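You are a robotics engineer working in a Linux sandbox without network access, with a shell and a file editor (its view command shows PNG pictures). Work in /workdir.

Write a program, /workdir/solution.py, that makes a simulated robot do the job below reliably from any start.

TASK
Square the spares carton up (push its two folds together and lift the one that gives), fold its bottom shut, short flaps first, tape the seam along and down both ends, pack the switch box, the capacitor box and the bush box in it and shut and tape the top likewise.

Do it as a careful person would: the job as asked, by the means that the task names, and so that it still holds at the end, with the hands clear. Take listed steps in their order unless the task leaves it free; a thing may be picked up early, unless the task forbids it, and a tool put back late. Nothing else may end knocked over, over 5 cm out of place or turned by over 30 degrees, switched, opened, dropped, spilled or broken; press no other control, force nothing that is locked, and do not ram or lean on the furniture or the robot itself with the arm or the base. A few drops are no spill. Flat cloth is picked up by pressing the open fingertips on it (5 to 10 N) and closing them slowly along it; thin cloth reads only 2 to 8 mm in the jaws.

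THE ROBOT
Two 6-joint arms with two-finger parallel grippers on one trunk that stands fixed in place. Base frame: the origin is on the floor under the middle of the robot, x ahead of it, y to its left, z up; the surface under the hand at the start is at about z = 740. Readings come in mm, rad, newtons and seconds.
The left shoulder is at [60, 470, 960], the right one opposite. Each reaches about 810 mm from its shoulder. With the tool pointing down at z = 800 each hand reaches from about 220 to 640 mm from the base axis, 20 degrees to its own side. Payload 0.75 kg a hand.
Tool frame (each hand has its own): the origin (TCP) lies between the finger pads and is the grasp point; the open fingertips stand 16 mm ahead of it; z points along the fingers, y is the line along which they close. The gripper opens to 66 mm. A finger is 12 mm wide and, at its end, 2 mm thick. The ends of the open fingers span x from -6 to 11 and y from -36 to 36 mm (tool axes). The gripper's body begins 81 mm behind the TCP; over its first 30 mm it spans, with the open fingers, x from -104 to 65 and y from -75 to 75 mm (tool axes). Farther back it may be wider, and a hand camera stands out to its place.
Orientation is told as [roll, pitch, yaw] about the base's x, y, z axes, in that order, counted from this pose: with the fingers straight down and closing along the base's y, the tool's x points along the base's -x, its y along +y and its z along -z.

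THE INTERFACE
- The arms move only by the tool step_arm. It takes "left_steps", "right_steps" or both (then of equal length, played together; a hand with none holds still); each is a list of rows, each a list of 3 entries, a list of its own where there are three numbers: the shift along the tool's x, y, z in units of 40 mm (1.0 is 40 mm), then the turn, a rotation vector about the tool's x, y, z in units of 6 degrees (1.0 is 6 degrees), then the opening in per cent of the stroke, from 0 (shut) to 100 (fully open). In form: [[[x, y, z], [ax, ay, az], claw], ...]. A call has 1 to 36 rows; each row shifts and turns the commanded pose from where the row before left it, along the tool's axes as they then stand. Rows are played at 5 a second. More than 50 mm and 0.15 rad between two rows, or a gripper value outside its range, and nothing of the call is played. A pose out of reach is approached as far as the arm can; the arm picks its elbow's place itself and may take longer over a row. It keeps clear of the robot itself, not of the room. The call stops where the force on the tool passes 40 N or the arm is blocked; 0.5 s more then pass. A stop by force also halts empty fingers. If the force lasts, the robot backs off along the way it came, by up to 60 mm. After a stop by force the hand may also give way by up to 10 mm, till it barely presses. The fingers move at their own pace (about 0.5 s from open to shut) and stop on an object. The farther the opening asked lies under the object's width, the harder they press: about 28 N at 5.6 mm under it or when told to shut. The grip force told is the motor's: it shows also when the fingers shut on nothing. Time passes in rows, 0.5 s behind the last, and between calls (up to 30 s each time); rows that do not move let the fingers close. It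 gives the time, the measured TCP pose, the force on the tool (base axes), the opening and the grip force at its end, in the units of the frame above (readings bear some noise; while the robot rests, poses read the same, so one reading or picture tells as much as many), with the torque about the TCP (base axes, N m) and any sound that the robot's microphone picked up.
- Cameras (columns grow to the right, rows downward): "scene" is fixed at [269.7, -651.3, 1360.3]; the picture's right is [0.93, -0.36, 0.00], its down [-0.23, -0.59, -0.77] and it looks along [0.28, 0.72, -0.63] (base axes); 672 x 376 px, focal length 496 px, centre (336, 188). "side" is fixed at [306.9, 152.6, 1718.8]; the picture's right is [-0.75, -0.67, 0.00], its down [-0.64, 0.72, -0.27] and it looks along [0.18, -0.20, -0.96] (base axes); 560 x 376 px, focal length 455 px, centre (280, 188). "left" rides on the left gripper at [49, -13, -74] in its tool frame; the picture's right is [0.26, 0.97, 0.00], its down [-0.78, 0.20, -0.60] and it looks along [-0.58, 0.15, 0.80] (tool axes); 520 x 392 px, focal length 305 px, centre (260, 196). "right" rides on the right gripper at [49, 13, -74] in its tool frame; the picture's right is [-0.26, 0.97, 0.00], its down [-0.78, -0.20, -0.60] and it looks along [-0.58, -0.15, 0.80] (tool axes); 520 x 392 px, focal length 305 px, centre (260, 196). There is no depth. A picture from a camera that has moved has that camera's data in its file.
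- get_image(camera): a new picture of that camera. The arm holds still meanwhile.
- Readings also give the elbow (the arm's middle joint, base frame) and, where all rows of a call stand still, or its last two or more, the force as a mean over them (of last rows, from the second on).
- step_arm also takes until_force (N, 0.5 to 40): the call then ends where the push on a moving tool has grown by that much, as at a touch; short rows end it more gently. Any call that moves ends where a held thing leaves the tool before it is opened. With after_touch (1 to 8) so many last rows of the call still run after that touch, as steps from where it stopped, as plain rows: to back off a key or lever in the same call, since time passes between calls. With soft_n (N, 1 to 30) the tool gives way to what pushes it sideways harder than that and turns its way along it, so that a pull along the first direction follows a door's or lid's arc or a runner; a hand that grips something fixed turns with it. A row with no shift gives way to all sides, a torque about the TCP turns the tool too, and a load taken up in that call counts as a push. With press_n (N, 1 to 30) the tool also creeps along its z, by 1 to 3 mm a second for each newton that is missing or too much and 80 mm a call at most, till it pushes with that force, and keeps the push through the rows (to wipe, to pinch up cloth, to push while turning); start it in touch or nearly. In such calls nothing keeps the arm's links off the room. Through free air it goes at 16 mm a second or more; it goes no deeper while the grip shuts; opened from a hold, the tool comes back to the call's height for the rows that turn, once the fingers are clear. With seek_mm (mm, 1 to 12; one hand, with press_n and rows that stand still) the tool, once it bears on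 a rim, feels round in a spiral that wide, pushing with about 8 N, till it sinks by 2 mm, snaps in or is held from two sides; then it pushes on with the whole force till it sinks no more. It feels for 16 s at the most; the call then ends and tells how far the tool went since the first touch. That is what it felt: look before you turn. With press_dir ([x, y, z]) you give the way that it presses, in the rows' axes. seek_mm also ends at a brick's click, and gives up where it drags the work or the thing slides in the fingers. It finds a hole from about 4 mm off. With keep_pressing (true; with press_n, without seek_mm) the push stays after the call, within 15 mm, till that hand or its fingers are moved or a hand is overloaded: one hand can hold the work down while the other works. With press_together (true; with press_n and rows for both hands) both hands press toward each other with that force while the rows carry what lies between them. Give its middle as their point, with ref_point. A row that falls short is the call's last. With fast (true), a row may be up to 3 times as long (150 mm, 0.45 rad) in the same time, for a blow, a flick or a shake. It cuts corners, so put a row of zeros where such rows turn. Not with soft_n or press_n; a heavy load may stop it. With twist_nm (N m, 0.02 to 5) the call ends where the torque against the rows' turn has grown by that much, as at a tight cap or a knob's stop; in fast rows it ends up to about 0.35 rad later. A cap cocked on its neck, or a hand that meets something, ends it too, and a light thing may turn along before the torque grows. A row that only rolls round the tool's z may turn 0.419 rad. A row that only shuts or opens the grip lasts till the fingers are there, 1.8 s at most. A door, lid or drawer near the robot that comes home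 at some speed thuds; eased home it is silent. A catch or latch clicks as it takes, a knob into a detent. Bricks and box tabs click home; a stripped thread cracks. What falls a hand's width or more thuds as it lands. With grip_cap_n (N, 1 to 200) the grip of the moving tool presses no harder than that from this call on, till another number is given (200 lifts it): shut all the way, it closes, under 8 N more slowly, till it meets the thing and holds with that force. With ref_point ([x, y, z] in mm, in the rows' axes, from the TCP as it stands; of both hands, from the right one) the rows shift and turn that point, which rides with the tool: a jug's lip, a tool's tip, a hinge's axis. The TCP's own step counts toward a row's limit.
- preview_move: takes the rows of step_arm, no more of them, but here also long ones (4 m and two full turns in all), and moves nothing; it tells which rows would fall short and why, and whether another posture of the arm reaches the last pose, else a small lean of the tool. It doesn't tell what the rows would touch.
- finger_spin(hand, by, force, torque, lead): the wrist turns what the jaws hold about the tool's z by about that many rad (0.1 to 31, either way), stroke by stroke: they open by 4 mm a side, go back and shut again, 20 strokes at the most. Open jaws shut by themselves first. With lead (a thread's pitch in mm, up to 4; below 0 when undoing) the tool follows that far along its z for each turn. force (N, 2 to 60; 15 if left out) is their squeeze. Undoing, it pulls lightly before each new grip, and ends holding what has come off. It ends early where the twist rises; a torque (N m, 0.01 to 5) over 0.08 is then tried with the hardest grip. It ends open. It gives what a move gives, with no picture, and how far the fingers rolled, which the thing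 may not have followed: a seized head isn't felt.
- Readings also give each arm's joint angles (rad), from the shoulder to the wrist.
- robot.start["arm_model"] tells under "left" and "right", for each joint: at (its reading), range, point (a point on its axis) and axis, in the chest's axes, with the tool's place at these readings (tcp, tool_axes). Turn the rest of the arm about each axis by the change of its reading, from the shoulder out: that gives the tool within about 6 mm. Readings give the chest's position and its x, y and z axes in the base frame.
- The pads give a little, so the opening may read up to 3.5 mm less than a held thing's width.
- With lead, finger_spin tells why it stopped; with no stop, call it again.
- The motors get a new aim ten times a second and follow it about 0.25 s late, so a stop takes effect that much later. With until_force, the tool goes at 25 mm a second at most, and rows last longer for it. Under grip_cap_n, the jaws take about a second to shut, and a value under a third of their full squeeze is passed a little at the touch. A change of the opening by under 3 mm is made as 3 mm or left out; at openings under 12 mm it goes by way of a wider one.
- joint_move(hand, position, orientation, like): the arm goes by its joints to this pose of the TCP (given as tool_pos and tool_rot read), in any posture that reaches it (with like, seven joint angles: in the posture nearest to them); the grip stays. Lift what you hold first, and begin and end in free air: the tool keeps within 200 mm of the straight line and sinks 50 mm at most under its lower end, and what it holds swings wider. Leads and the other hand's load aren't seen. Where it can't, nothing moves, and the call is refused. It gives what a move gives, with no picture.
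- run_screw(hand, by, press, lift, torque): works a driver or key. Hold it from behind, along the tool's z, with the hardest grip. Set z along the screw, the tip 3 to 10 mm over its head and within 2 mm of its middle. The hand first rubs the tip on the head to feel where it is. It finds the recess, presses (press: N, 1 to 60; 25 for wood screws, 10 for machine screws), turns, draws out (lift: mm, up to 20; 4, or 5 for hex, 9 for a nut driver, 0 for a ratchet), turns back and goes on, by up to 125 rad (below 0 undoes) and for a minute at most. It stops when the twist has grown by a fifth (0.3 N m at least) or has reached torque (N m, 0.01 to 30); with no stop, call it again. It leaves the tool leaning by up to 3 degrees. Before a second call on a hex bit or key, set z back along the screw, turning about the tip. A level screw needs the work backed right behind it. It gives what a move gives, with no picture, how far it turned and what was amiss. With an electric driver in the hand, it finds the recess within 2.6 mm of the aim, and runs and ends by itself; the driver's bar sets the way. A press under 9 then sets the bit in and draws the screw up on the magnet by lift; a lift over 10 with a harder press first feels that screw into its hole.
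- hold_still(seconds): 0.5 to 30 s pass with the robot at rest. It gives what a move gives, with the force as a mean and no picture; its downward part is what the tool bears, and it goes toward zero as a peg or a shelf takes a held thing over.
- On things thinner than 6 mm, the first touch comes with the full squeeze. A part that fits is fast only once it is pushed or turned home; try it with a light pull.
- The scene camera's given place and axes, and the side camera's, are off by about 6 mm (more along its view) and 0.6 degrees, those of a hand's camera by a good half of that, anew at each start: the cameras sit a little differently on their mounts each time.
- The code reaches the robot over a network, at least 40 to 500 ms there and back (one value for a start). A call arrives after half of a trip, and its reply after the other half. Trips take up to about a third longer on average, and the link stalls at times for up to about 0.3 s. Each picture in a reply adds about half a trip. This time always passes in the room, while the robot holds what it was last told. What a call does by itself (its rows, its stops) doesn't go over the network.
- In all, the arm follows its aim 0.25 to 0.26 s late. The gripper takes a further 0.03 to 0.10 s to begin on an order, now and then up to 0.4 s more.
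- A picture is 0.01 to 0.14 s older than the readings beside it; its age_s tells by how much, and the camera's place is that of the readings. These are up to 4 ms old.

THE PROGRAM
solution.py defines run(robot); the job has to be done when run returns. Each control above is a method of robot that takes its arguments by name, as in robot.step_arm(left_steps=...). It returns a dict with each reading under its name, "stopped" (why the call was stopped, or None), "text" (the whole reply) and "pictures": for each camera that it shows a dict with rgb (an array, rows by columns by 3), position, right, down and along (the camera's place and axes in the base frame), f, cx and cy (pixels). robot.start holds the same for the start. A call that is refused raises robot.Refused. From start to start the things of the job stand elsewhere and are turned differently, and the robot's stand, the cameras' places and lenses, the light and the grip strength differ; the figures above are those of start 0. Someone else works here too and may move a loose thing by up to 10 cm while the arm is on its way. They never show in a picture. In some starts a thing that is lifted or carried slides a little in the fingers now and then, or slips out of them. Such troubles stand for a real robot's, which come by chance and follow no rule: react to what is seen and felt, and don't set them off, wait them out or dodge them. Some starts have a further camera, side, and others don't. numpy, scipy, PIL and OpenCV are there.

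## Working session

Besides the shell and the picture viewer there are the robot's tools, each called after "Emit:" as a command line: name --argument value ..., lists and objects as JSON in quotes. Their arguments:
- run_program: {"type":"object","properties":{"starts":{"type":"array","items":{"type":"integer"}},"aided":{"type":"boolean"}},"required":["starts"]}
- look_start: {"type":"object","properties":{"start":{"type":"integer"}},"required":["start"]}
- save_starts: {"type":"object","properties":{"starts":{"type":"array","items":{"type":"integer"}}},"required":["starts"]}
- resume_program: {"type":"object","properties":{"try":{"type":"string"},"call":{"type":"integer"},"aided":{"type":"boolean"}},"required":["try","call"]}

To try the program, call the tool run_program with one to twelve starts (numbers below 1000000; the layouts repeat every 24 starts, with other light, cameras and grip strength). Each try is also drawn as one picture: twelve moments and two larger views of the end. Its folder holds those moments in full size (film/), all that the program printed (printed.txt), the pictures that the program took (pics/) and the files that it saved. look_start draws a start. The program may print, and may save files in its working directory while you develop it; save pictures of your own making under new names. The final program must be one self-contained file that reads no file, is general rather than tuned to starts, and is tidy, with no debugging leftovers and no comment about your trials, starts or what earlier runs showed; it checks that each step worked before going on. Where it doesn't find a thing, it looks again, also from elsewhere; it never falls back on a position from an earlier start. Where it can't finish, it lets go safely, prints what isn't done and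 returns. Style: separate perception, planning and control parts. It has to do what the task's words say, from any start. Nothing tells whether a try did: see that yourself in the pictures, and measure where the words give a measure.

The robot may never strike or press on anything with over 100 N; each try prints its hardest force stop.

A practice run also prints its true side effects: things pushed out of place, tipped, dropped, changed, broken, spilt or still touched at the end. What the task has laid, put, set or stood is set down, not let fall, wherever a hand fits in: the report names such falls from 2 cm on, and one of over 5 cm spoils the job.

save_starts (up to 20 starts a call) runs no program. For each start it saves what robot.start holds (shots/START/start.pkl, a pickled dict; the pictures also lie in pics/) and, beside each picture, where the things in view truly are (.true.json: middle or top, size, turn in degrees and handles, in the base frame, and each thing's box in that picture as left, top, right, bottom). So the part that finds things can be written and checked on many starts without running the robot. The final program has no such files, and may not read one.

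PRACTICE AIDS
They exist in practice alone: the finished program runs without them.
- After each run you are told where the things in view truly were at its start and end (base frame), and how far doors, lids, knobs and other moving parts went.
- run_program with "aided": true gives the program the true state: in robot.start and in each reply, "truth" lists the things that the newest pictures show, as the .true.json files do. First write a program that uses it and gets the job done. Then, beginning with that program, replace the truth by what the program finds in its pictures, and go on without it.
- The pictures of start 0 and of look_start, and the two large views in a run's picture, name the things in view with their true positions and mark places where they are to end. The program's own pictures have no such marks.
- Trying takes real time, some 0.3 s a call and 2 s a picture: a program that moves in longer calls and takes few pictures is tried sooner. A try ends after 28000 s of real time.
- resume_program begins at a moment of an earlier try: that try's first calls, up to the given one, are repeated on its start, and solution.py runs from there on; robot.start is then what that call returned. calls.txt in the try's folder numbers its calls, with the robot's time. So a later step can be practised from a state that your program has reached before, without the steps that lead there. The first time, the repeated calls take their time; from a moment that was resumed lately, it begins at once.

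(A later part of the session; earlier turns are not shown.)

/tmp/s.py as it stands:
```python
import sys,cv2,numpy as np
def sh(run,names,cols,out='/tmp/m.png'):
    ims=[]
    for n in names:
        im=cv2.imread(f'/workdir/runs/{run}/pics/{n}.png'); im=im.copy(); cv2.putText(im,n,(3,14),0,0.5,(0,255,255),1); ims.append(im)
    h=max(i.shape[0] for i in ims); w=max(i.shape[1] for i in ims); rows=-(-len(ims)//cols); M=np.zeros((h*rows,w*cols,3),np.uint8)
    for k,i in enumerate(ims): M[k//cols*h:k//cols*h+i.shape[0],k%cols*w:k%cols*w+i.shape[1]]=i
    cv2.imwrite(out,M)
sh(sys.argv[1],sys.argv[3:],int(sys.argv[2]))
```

View /tmp/m.png

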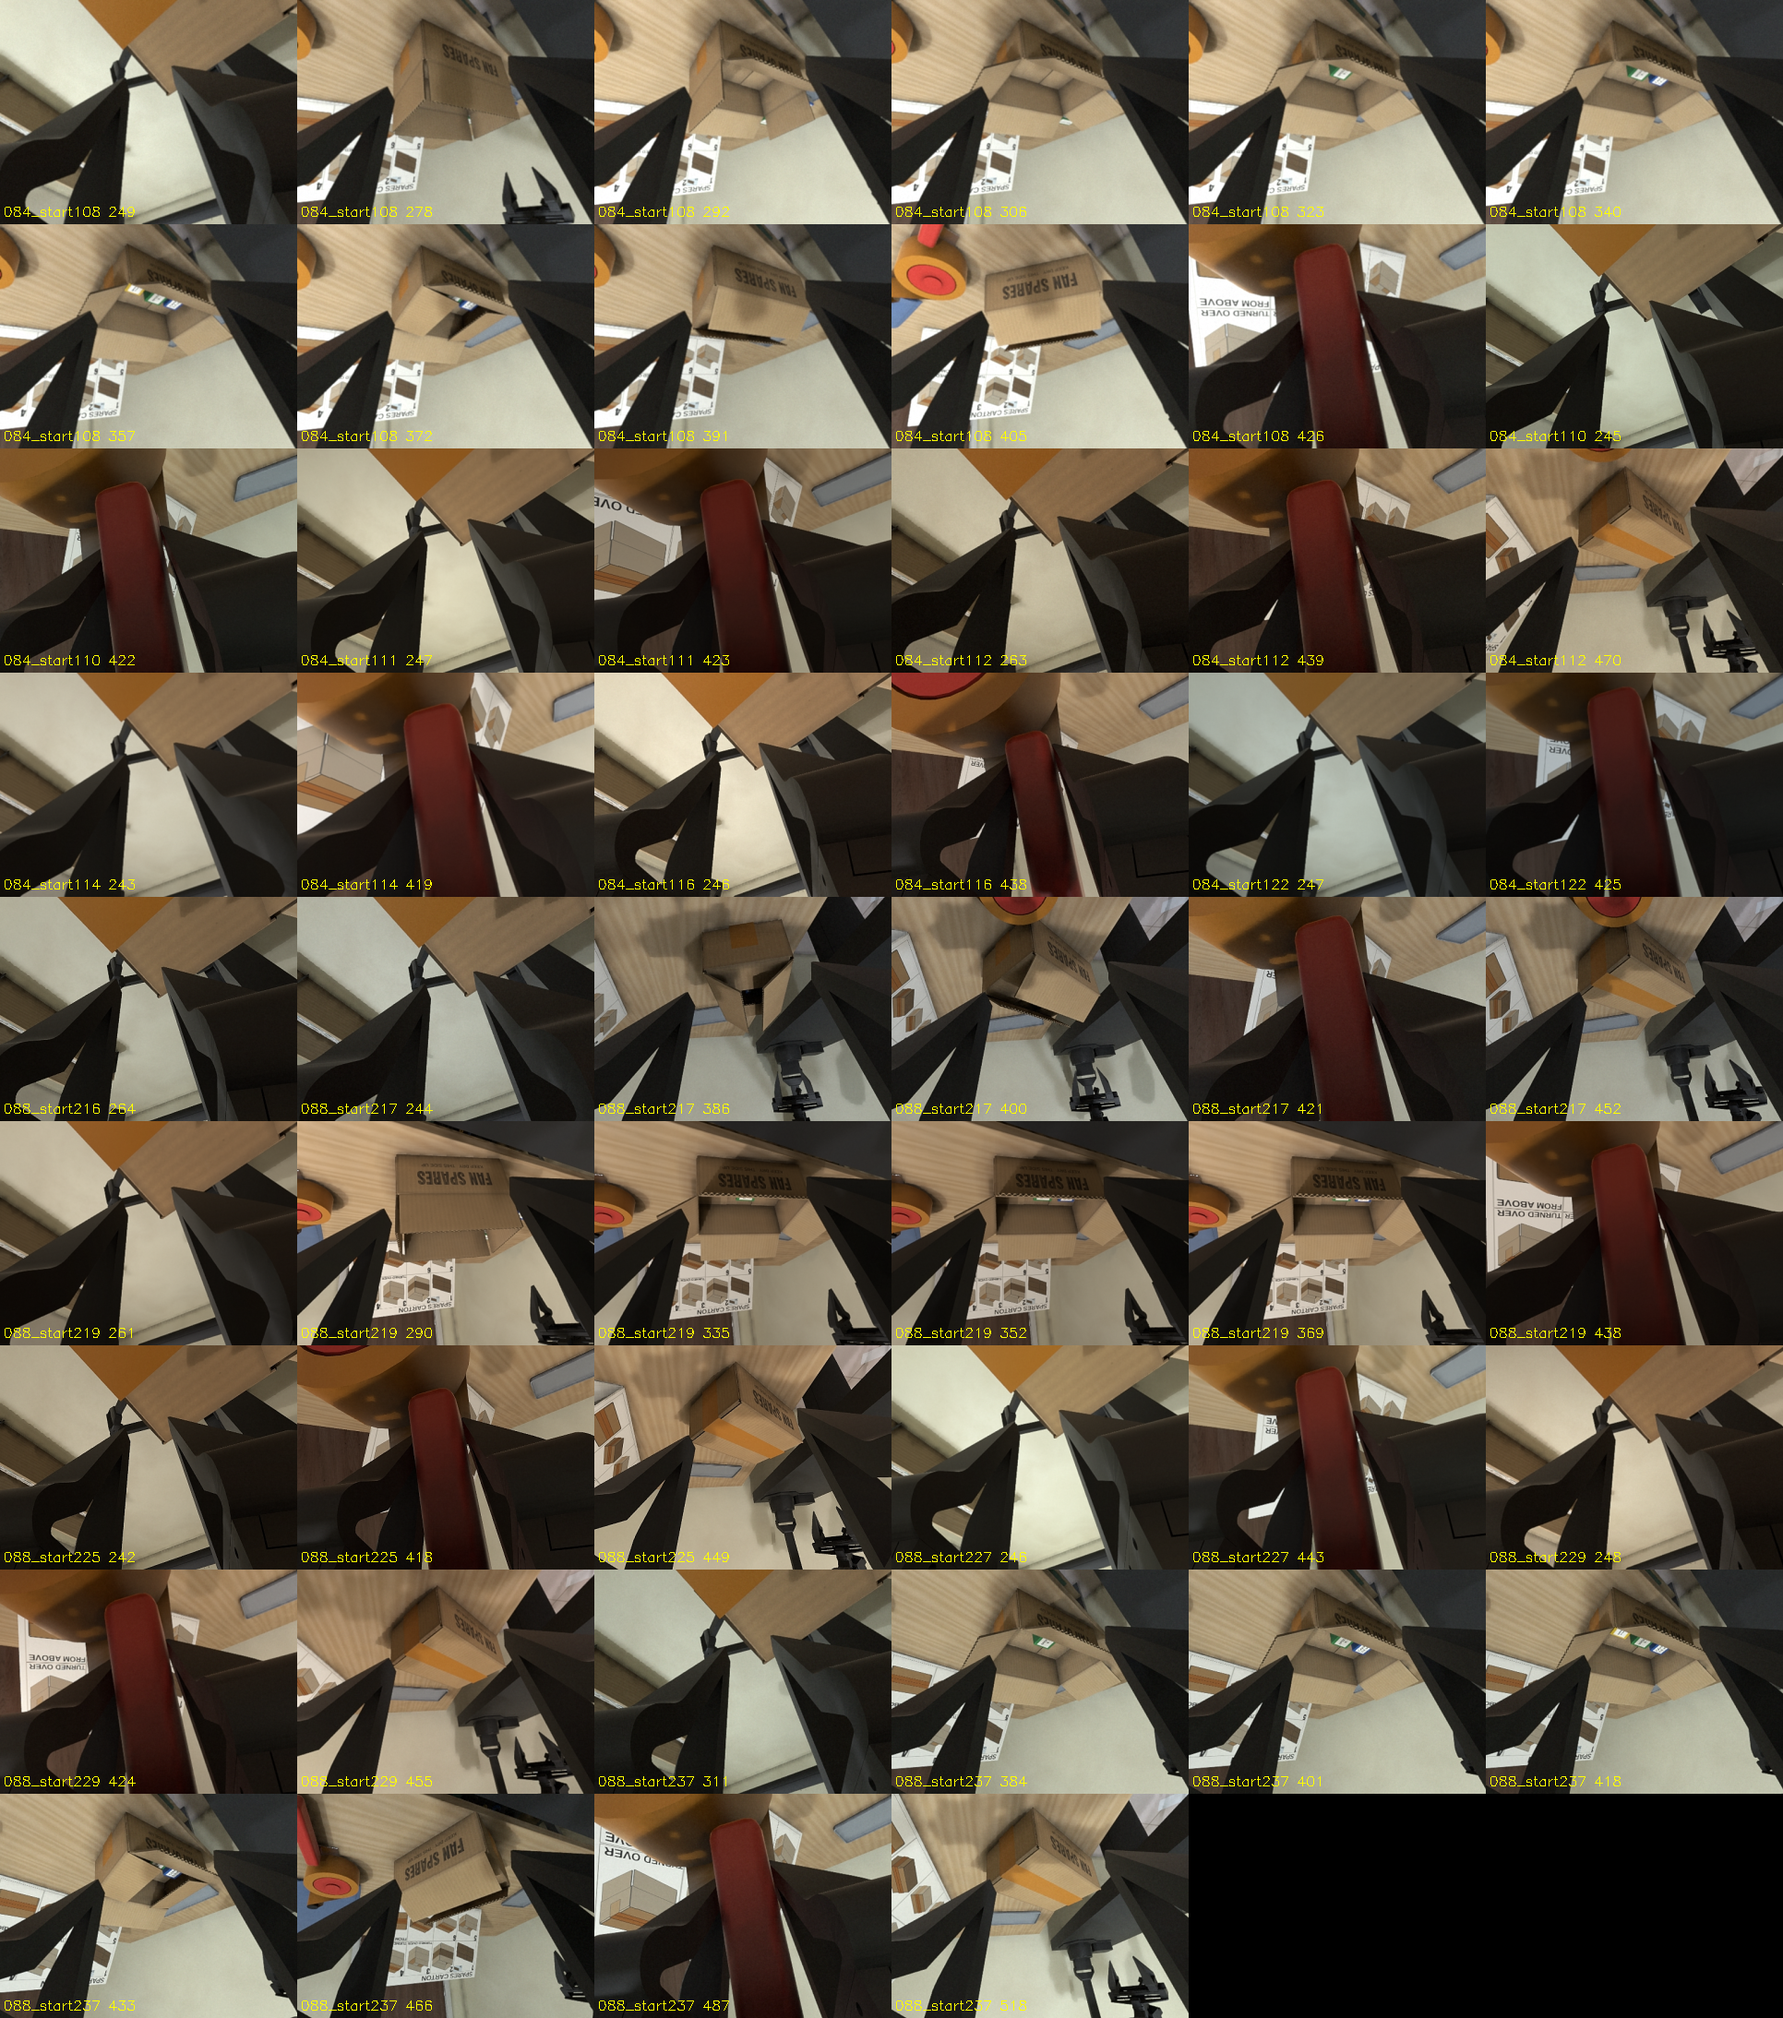

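```bash
cd /workdir; sed -n 140,240p src/p8_plans.py; cat dev/vc.py | head -40; cat dev/aid.py | head -30
```

```text
def behind_longs(carton):
    start = min(*carton.flaps[2:], 0)
    return [both(lambda side: at_long_flap(carton, side, *station, -start * share))
            for station, share in zip(behind_flap(start), (0.3, 0.3, 0.3, 0.15))]


def on_long_flaps(carton, along, height, force=0):
    """The open left hand across the seam, a finger on each long flap."""
    return at_tip(carton.top + along * carton.u + height * Z, attitude(carton, 35, 0, 0), FULL_GAP, -force * Z)


def beside_seam(carton, out, height, force=0, forward=1):
    """Both left fingertips on the far flap, out of the tape gun's way."""
    return at_tip(carton.top + 22 * carton.u + (54 + out) * carton.v + height * Z, attitude(carton, 28, 40, -122), 40,
                  force * (0.15 * carton.v - Z) + forward * carton.u)


def gun_in_hand(slope):
    """The gun in the axes of a hand that grips its handle with the fingers at that slope to it."""
    return Gun(np.zeros(3), np.eye(3)).within(Gun.GRIP, axes(vec(cos(slope), 0, -sin(slope)), y=-Y))


def holding(held, gun, gap=0, push=np.zeros(3)):
    """The hand's goal that brings the held gun to the given place."""
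    R = gun.frame @ held.frame.T
    return Goal(gun.origin - R @ held.origin, R, gap, push)


def over_handle(gun, roll, up, pitch, gap):
    """The hand above its grip on the lying gun, rolled about the handle and pitched toward the roller's end."""
    p, R = holding(gun_in_hand(56), gun)[:2]
    R = turn(gun.frame[:, 0], roll) @ turn(gun.frame[:, 1], -pitch) @ R
    return Goal(p + (up + 0.25 * abs(roll)) * Z, R, gap)


def handle_roll(hand, gun):
    """The least roll about the handle that leaves the wrist room while the gun is taken or laid down."""
    def merit(roll):
        goals = [over_handle(gun, roll, up, pitch, 0) for up, pitch in ((0, 0), (45, 14), (95, 26))]
        return min(hand.posture(goals)[0], 0.12) - 0.002 * abs(roll)

    return max((0, -5, 5, -10, 10), key=merit)


def behind_roller(gun, lean, gap, height, force=0, back=0):
    """One right fingertip on the cloth ahead of the lying gun; as the jaws open, the other pushes the roller away."""
    ahead = turn(Z, -26) @ gun.frame[:, 0]
    R = axes(-Z - ahead * tan(lean), y=ahead)
    pin = vec(*gun.origin[:2], TABLE + 1 + height) + (35 - 0.5 * lean - back) * ahead
    return Goal(pin - R @ vec(0, gap / 2 + 1, 16), R, gap, -force * Z)


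def lean_behind_roller(hand, gun):
    """The more the hand leans, the better its pushing finger clears the cloth."""
    return next((lean for lean in (14, 11, 8, 5) if hand.posture([behind_roller(gun, lean, 6, 0)] * 2)[0] > 0.07), 2)


def rolling(carton, held, along, height, lean, forward=0, up=0):
    """The roller on the seam's line, with the handle leaning ahead by that angle.

    Under load the gun twists in the jaws to the side that the hand doesn't back, so it is led the other way."""
    x, y = -carton.u * sin(lean) - Z * cos(lean), -carton.u * cos(lean) + Z * sin(lean)
    frame = turn(Z, np.interp(along, (100, 125), (0, 4))) @ np.column_stack([x, y, np.cross(x, y)])
    lead = np.interp(along + np.sign(along) * max(-height, 0), (-180, -145, 0, 190), (0, 4, 4, 11))
    gun = Gun(carton.top + along * carton.u + lead * carton.v + height * Z, frame)
    push = forward * carton.u + up * Z
    return holding(held, gun.pried(push, -1), 0, push)


def above_box(box, height, gap, aside=-12):
    """The left jaws across a box, off its middle so that the camera keeps clear of the carton's flap."""
    R = axes(-Z, x=turn(Z, wrap(box.yaw + 115, 180) - 115) @ X)
    return Goal(box.top + (height - 3) * Z + aside * R[:, 0], R, gap)


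def jaw_gap(box, boxes):
    """The widest opening with which the fingers pass between a box and its neighbours."""
    def passes(gap):
        p, R = above_box(box, 0, gap)[:2]
        tips = p + R @ FINGERTIP + np.outer((1, -1), R[:, 1]) * (gap / 2 + 2)
        return all(distance_to(other.block(), tips).min() > 1 for other in boxes if other is not box)

    least = box.kind.size[1] + 8
    return next(filter(passes, np.arange(FULL_GAP, least, -2)), least)


def in_carton(carton, kind, height, gap=None):
    """The left hand with a box at its place in the carton, leaning away from the end wall."""
    along, roll = ((0, 4), (56, -10), (-54, 14))[BOXES.index(kind)]
    p = carton.floor + along * carton.u - 14 * carton.v + (kind.size[2] + height) * Z
    return Goal(p + carton.u * roll * max(height - 30, 0) / 70, axes(-Z - carton.u * tan(roll), x=-carton.v), gap)
import sys; sys.path.insert(0,'/workdir/dev')
from pv import *
def overlay(v,thing,sc,size,centre,col=(0,255,255)):
    im=cv2.resize(v.rgb,None,fx=sc,fy=sc,interpolation=cv2.INTER_CUBIC)
    for t,cl in zip(thing if isinstance(thing,list) else [thing],[col,(255,0,255),(0,255,0)]):
        for p in (v.project(visible(t,v)[0])+0.5)*sc-0.5: cv2.circle(im,tuple(np.round(np.clip(p,-999,2999)).astype(int).tolist()),1,cl,-1)
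    return crop(im,v,centre[None],sc,size) if centre is not None else im
if __name__=='__main__':
    ims=[]
    for a in sys.argv[1:]:
        run,n=a.split(':'); d=U(run,n); c=tcarton(d); V=[v for v in d['views'] if v.camera not in os.environ.get('NO','')]; g=d['keep']['job']['carton']
        r=Carton.find(V,[g]); print(n,'true',c and said(c),'| guess',said(g),'| found',said(r),round(r.likeness,2),[round(merit(x,V)) for x in (c or g,g,r)])
        for v in V: ims.append(lab(overlay(v,r,1,(520,392),None if v.arm else r.centre),f'{n} {v.camera}'))
    sheet(ims,len(V),'/workdir/view/a.png')
"""the job with the truth in place of perception"""
from dbg import *
import dbg
def true_carton(b,guess):
    b.pic('side'); 
    if len([k for k in b.fresh if 'flap' in k or 'wall' in k])<9: F=set(b.fresh); b.pic('scene'); b.fresh|=F
    T=b.truth; c,C=box(b); lying=abs(C[2,2])<0.7; closed=guess.closed if guess else False
    w=[180-T[k]['now'] if k=='back wall' else T[k]['now'] for k in ('left wall','right wall','back wall') if k in b.fresh]
    shear=w[0] if w else 90
    end='top' if (C[2,2]>0 if not lying else C[0,2]<0) else 'bottom'
    yaw=wrap(T['spares carton']['yaw']+90-20,180)+20 if 'spares carton' in b.fresh else np.degrees(np.arctan2(-C[0,0],C[1,0]))
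    if lying:
        if end=='top' and C[2,1]<0: pass
        if abs(shear-90)>6: c=vec(*T['spares carton']['centre'])
        return Carton(c[0],c[1],yaw,True,end=='top',shear)
    u=vec(-sin(yaw),cos(yaw),0); v=np.cross(u,Z); fl=[]
    for d in (u,-u,v,-v):
        i=np.argmax([C[:,0]@d,-C[:,0]@d,C[:,1]@d,-C[:,1]@d]); fl.append(T[f"{('left','right','back','front')[i]} {end} flap"]['now'])
    return Carton(c[0],c[1],yaw,False,end=='top',shear if C[:,1]@v*(C[:,0]@u)>0 else 180-shear,fl)
def true_box(b,kind):
    t=b.truth[kind.name]; return Box(kind,vec(*t['centre'])+kind.size[2]/2*Z,t['yaw'])
def lying_gun(b):
    t=b.truth['red tape gun']; G=turn(Z,t['yaw']); o=np.array(t['centre'])+G@vec(141,-50.5,0); o[2]=769; return Gun(o,G)
def said(c): return f"[{c.x:.0f} {c.y:.0f}] yaw {c.yaw:.1f} {'lying' if c.lying else 'up'} sh {c.shear:.1f} {I(c.flaps)}"
```

```bash
cd /workdir; ls runs/088_start237/pics/*.png | xargs -n1 basename | sed -n 68,125p | tr '\n' ' '
```

```text
(no output)
```

```bash
cd /workdir; python3 /tmp/s.py 088_start237 4 174_right 184_right 193_right 202_right 211_right 220_right 229_right 243_right 168_side 187_side 205_side 223_side 237_side 251_side
```

```text
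(no output)
```

View /tmp/m.png

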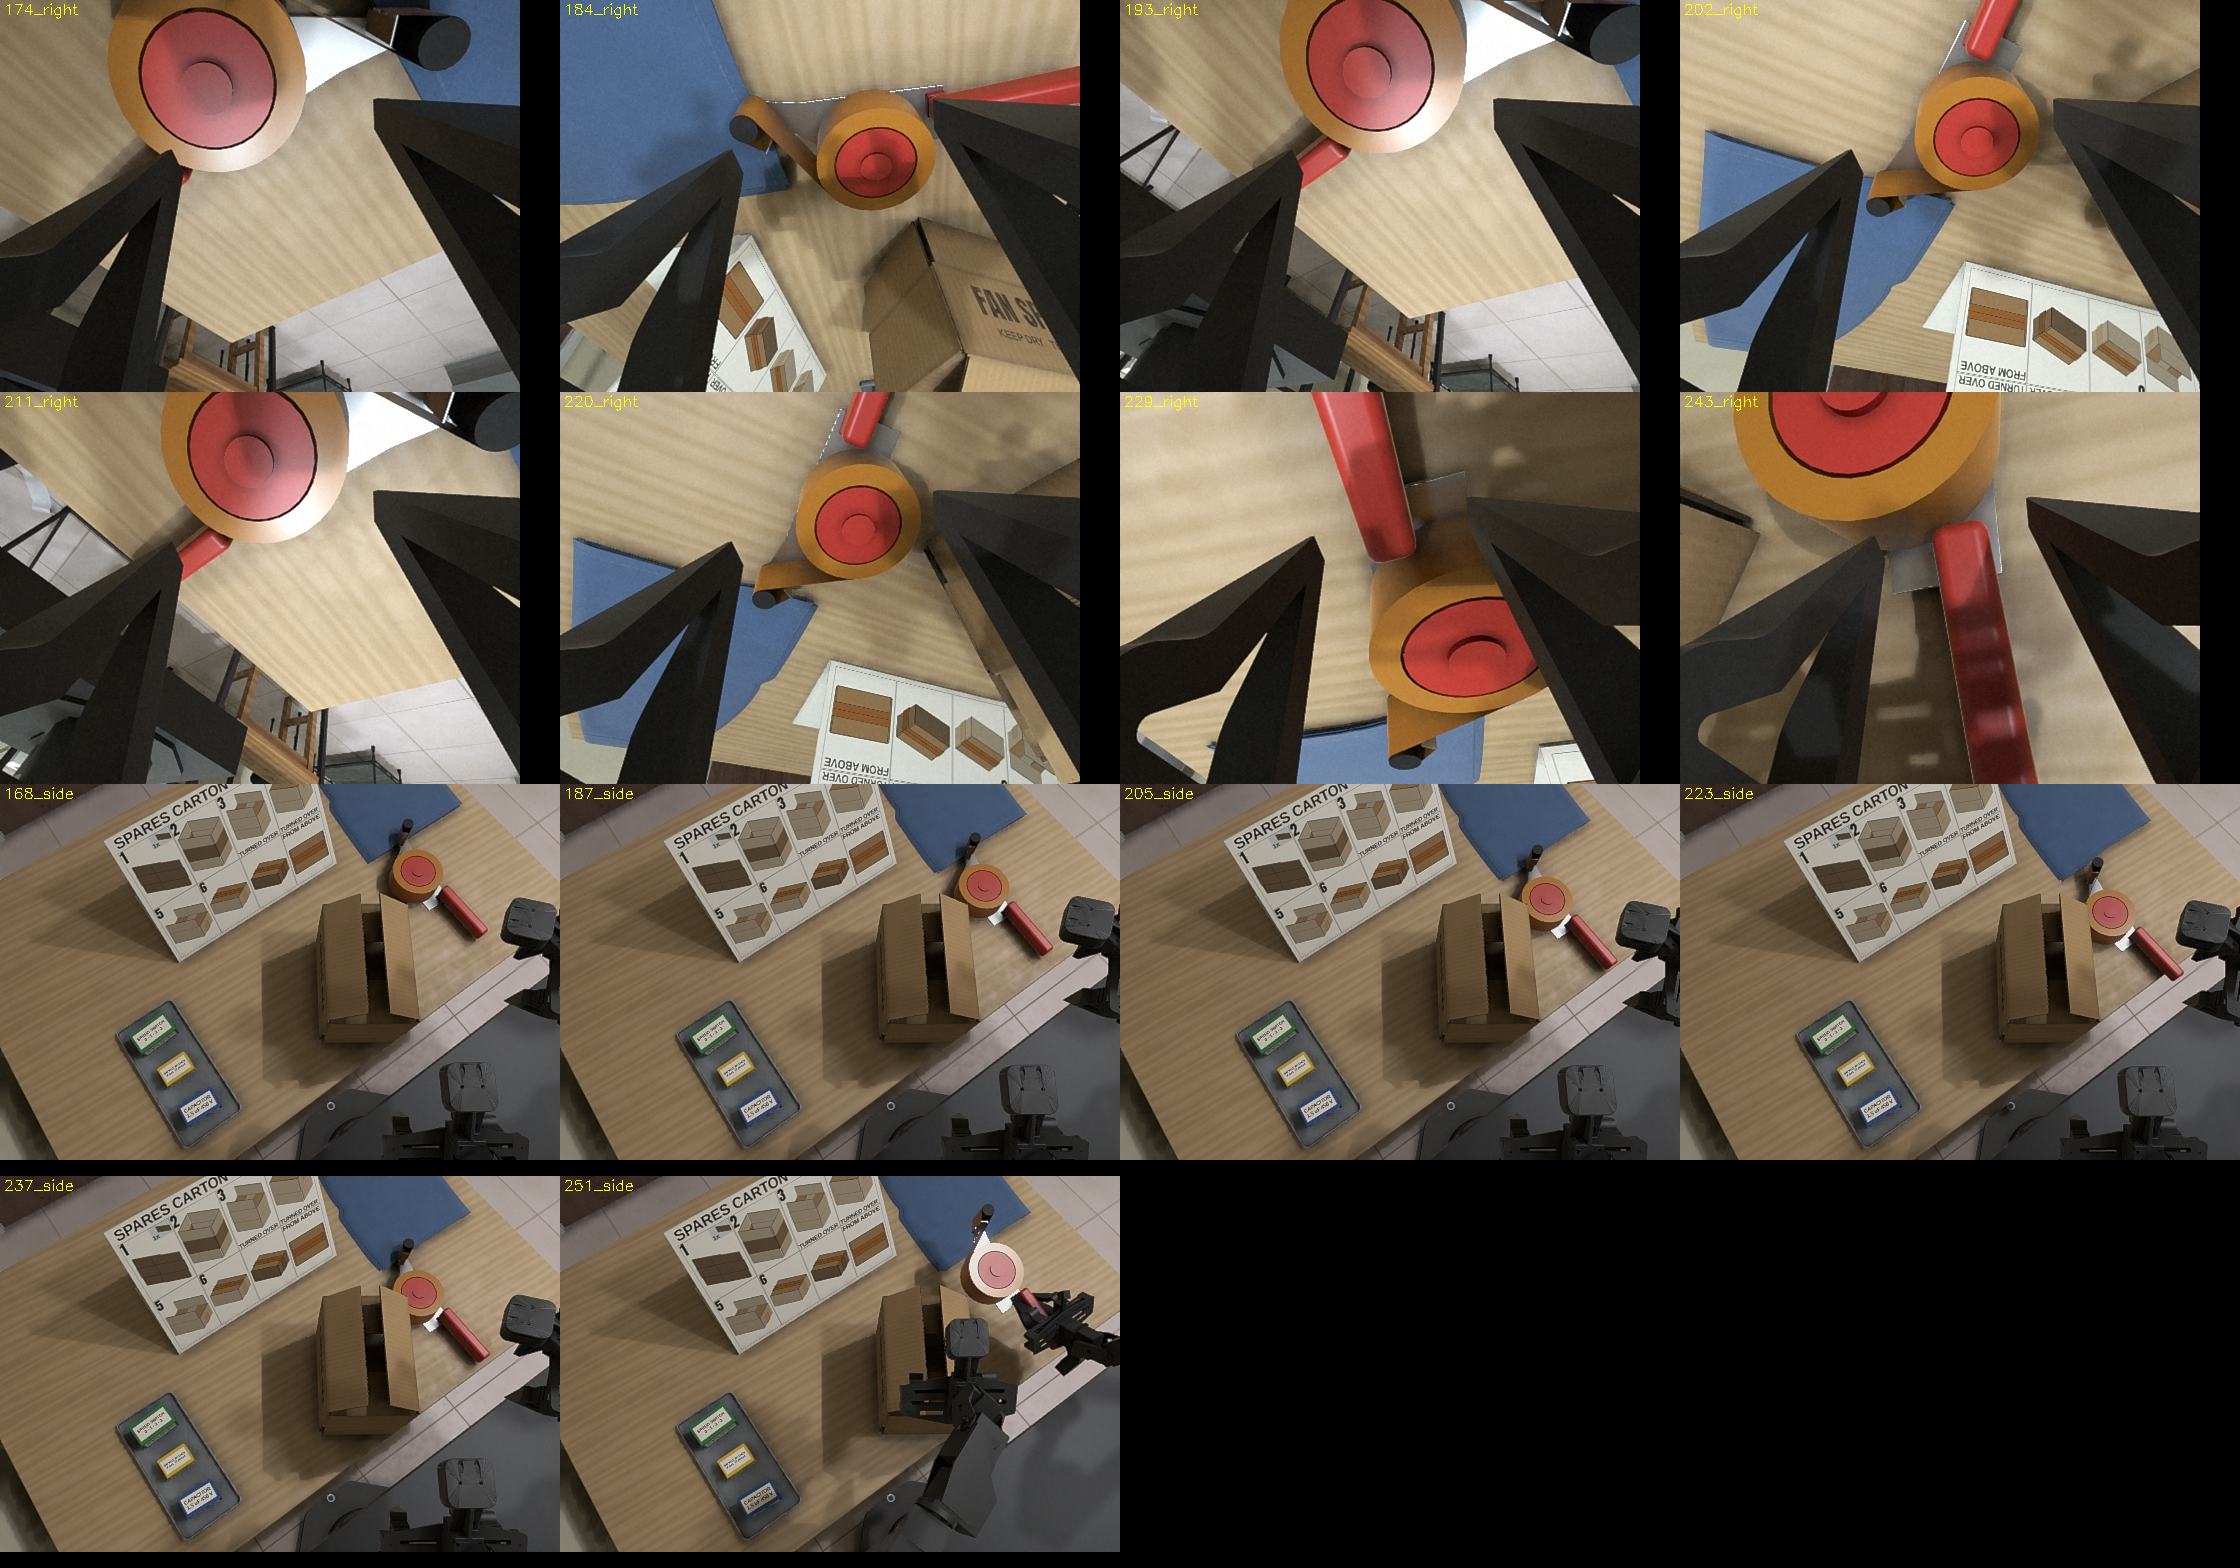

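```bash
cd /workdir; for s in 112 100 3; do echo == $s; awk '/STEP.*free the tape/{p=1} /STEP.*tape the seam/{p=0} p' runs/087_start$s/log.txt | cut -c1-210 | head -34; done; ls runs | grep "^07[5-9]\|^08[0-3]" | tr '\n' ' '
```

```text
== 112
STEP free the tape gun from the cloth from call 148 t325
free the tape gun from the cloth
#149 337s |r [531 -351 885] e[1 2 -3] F[-5 -1 0] || [386 -108 864] y56 w[0 0 -100] a90 B[52 52 87 87] T[0 0 - 0]
GUN [604 -394] -2.5 0.28 snag 8 err [0 -2]
#153 345s |r [634 -405 781] e[2 3 -1] F[1 0 1] || [386 -108 864] y56 w[0 0 -100] a90 B[52 52 87 87] T[- - - 0]
#154 348s |r [633 -406 756] e[2 2 -1] F[4 0 17] || [386 -108 864] y56 w[0 0 -100] a90 B[52 52 87 87] T[- - - 0]
#156 356s |r [613 -404 757] e[6 -9 -1] F[8 -3 10] || [386 -108 864] y56 w[0 0 -100] a90 B[52 52 87 87] T[- - - 0]
#157 359s |r [611 -394 829] e[0 3 -9] F[-1 0 -2] || [386 -108 864] y56 w[0 0 -100] a90 B[52 52 87 87] T[- - - 0]
#158 365s |r [438 -400 955] e[2 2 -5] F[4 1 0] || [386 -108 864] y56 w[0 0 -100] a90 B[52 52 87 87] T[0 - - 0]
GUN [564 -375] -3.1 0.27 snag -6 err [-1 -2]
#162 374s |l [358 160 1069] e[2 1 -1] F[-1 2 0] |r [321 -182 1077] e[1 1 -6] F[-2 -3 -1] || [386 -108 864] y56 w[0 0 -100] a90 B[52 52 87 87] T[- 0 0 0]
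SEE [386 -110] yaw 56.3 up sh 89.2 [87 87 53 53]   L0.26 err [-1 -2 0 -1] [0 0 1 1]
STEP free the tape gun from the cloth from call 166 t374
free the tape gun from the cloth
#167 384s |r [490 -331 891] e[2 2 -4] F[-5 -2 0] || [386 -108 864] y56 w[0 0 -100] a90 B[52 52 87 87] T[0 0 - 0]
GUN [564 -375] -3.1 0.26 snag -6 err [0 -2]
#171 391s |r [591 -387 783] e[3 1 0] F[1 -1 2] || [386 -108 864] y56 w[0 0 -100] a90 B[52 52 87 87] T[0 - - 0]
#172 394s |r [590 -387 756] e[2 1 -1] F[2 -1 20] || [386 -108 864] y56 w[0 0 -100] a90 B[52 52 87 87] T[0 - - 0]
#173 400s |r [575 -378 761] e[5 0 -1] F[4 0 14] || [386 -108 864] y56 w[0 0 -100] a90 B[52 52 87 87] T[0 - - 0]
#174 403s |r [576 -377 833] e[2 3 -8] F[0 0 -2] || [386 -108 864] y56 w[0 0 -100] a90 B[52 52 87 87] T[0 - - 0]
#175 409s |r [401 -379 956] e[4 3 -4] F[4 2 0] || [386 -108 864] y56 w[0 0 -100] a90 B[52 52 87 87] T[0 - - 0]
GUN [537 -355] -0.9 0.27 snag -31 err [0 -1]
#179 418s |l [357 158 1069] e[1 -1 -1] F[0 0 0] |r [320 -182 1079] e[0 0 -4] F[-3 -3 -2] || [386 -108 864] y56 w[0 0 -100] a90 B[52 52 87 87] T[0 - 0 0]
SEE [386 -109] yaw 56.4 up sh 89.1 [87 87 53 52]   L0.26 err [-1 -1 0 -1] [0 0 2 1]
STEP bring the tape gun into reach from call 183 t418
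bring the tape gun into reach
#184 426s |r [355 -316 817] e[4 3 -4] F[0 0 1] || [386 -108 864] y56 w[0 0 -100] a90 B[52 52 87 87] T[0 0 0 0]
GUN [536 -353] -0.4 0.2 snag -31 err [-1 1]
#188 433s |r [351 -318 759] e[2 0 -2] F[1 0 1] || [386 -108 864] y56 w[0 0 -100] a90 B[52 52 87 87] T[0 0 0 0]
#189 434s |r [350 -318 758] e[1 0 -3] F[1 -2 5] o22 || [386 -108 864] y56 w[0 0 -100] a90 B[52 52 87 87] T[0 0 0 0]
#190 436s |r [372 -314 758] e[0 5 -3] F[-6 -2 7] o22 || [386 -108 864] y56 w[0 0 -100] a90 B[52 52 87 87] T[0 0 0 0]
#191 438s |r [374 -314 757] e[2 4 -4] F[-2 -2 2] || [386 -108 864] y56 w[0 0 -100] a90 B[52 52 87 87] T[0 0 0 0]
#192 439s |r [373 -317 818] e[1 2 -3] F[0 0 -2] || [386 -108 864] y56 w[0 0 -100] a90 B[52 52 87 87] T[0 0 0 0]
#193 442s |l [357 158 1069] e[1 -2 -1] F[0 0 1] |r [320 -183 1079] e[0 -1 -4] F[-3 -3 -2] || [386 -108 864] y56 w[0 0 -100] a90 B[52 52 87 87] T[0 0 0 0]
== 100
STEP free the tape gun from the cloth from call 149 t318
free the tape gun from the cloth
#150 330s |r [534 -374 885] e[3 4 -3] F[-4 0 0] || [388 -108 864] y54 w[0 0 -100] a90 B[52 52 87 87] T[0 - 0 0]
GUN [607 -414] 0.8 0.35 snag 10 err [-1 1]
#154 338s |r [639 -424 780] e[5 2 -2] F[-2 0 1] || [388 -108 864] y54 w[0 0 -100] a90 B[52 52 87 87] T[- - 0 0]
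#155 340s |r [640 -424 757] e[6 2 0] F[-2 0 18] || [388 -108 864] y54 w[0 0 -100] a90 B[52 52 87 87] T[- - 0 0]
#157 350s |r [613 -420 758] e[6 -6 0] F[1 -3 10] || [388 -108 864] y54 w[0 0 -100] a90 B[52 52 87 87] T[- - 0 0]
#158 353s |r [615 -414 834] e[4 2 -4] F[1 0 -2] || [388 -108 864] y54 w[0 0 -100] a90 B[52 52 87 87] T[- - 0 0]
#159 358s |r [439 -428 956] e[3 0 -4] F[4 0 0] || [388 -108 864] y54 w[0 0 -100] a90 B[52 52 87 87] T[0 - 0 0]
GUN [561 -394] 2.7 0.36 snag -3 err [0 2]
#163 364s |l [227 114 1070] e[0 3 0] F[2 -2 2] |r [273 -254 1084] e[-1 -2 -4] F[0 1 -1] || [388 -108 864] y54 w[0 0 -100] a90 B[52 52 87 87] T[0 - 0 0]
SEE [387 -107] yaw 54.6 up sh 90.2 [87 87 53 52]   L0.32 err [-1 1 1 0] [0 0 0 0]
STEP free the tape gun from the cloth from call 167 t364
free the tape gun from the cloth
#168 374s |r [485 -358 893] e[3 2 -2] F[-4 0 0] || [388 -108 864] y54 w[0 0 -100] a90 B[52 52 87 87] T[0 1 - 0]
GUN [561 -394] 2.5 0.31 snag -3 err [0 2]
#172 381s |r [591 -402 782] e[4 3 0] F[0 0 1] || [388 -108 864] y54 w[0 0 -100] a90 B[52 52 87 87] T[- - 0 0]
#173 384s |r [592 -403 757] e[5 2 0] F[-3 0 19] || [388 -108 864] y54 w[0 0 -100] a90 B[52 52 87 87] T[- - 0 0]
#174 391s |r [572 -395 764] e[6 1 1] F[4 0 11] || [388 -108 864] y54 w[0 0 -100] a90 B[52 52 87 87] T[0 - - 0]
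#175 394s |r [574 -393 838] e[3 4 -4] F[1 1 -2] || [388 -108 864] y54 w[0 0 -100] a90 B[52 52 87 87] T[0 - - 0]
#176 400s |r [390 -410 957] e[2 1 -3] F[3 0 0] || [388 -108 864] y54 w[0 0 -100] a90 B[52 52 87 87] T[0 - 0 0]
GUN [531 -374] 5.2 0.37 snag -30 err [0 1]
#180 407s |l [227 115 1070] e[0 5 0] F[0 -1 0] |r [273 -254 1084] e[-1 -1 -4] F[0 -1 -1] || [388 -108 864] y54 w[0 0 -100] a90 B[52 52 87 87] T[0 - 0 0]
SEE [387 -107] yaw 54.6 up sh 90.2 [87 87 52 52]   L0.31 err [-1 1 1 0] [0 0 0 0]
STEP bring the tape gun into reach from call 184 t407
bring the tape gun into reach
#185 413s |r [342 -355 817] e[1 2 -4] F[0 0 1] || [388 -108 864] y54 w[0 0 -100] a90 B[52 52 87 87] T[0 1 0 0]
GUN [530 -374] 5.2 0.29 snag -30 err [0 1]
#189 419s |r [343 -357 757] e[2 1 -4] F[0 0 1] || [388 -108 864] y54 w[0 0 -100] a90 B[52 52 87 87] T[0 1 0 0]
#190 420s |r [342 -357 756] e[1 0 -5] F[0 0 2] o20 || [388 -108 864] y54 w[0 0 -100] a90 B[52 52 87 87] T[0 1 0 0]
#191 423s |r [373 -356 756] e[1 2 -5] F[-5 -1 2] o20 || [388 -108 864] y54 w[0 0 -100] a90 B[52 52 87 87] T[0 1 0 0]
#192 424s |r [375 -355 757] e[3 3 -4] F[-2 0 1] || [388 -108 864] y54 w[0 0 -100] a90 B[52 52 87 87] T[0 1 0 0]
#193 426s |r [373 -356 818] e[1 2 -3] F[0 0 -2] || [388 -108 864] y54 w[0 0 -100] a90 B[52 52 87 87] T[0 1 - 0]
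#194 428s |l [228 116 1071] e[1 5 1] F[-1 -1 0] |r [273 -256 1083] e[-1 -3 -5] F[0 0 -1] || [388 -108 864] y54 w[0 0 -100] a90 B[52 52 87 87] T[0 - 0 0]
== 3
STEP free the tape gun from the cloth from call 148 t351
free the tape gun from the cloth
#149 366s |r [517 -340 888] e[2 2 -2] F[1 0 1] || [387 -107 864] y56 w[0 0 -100] a90 B[52 52 87 87] T[-0 1 - 0]
GUN [595 -372] 5.7 0.29 snag -7 err [-3 0]
#153 374s |r [625 -380 781] e[2 3 -2] F[1 0 1] || [387 -107 864] y56 w[0 0 -100] a90 B[52 52 87 87] T[- - - 0]
#154 376s |r [626 -380 756] e[3 2 -1] F[-5 -1 19] || [387 -107 864] y56 w[0 0 -100] a90 B[52 52 87 87] T[- - - 0]
#155 383s |r [609 -374 757] e[5 1 -2] F[6 -1 10] || [387 -107 864] y56 w[0 0 -100] a90 B[52 52 87 87] T[-0 - - 0]
#156 386s |r [609 -374 832] e[1 3 -7] F[0 0 -1] || [387 -107 864] y56 w[0 0 -100] a90 B[52 52 87 87] T[-0 - - 0]
#157 392s |r [467 -417 956] e[3 2 -4] F[5 2 0] || [387 -107 864] y56 w[0 0 -100] a90 B[52 52 87 87] T[-0 - - 0]
GUN [566 -356] 8.0 0.34 snag -37 err [-2 0]
#161 401s |l [474 149 1071] e[1 0 1] F[-1 0 0] |r [442 -279 1081] e[1 4 -7] F[-4 -2 -2] || [387 -107 864] y56 w[0 0 -100] a90 B[52 52 87 87] T[-0 - - 0]
SEE [387 -107] yaw 56.3 up sh 89.6 [87 87 54 52]   L0.27 err [0 0 0 0] [0 0 2 0]
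075_start0 075_start16 075_start20 075_start21 075_start22 075_start23 075_start4 075_start5 076_start21 076_start22 076_start23 076_start45 076_start46 076_start47 077_start21 077_start22 077_start23 077_start4 077_start46 078_start0 078_start2 078_start22 078_start3 078_start31 078_start35 078_start5 078_start8 079_start2 080_start2 081_start10 081_start12 081_start13 081_start14 081_start15 081_start17 081_start18 081_start4 082_start18 083_start18 
```

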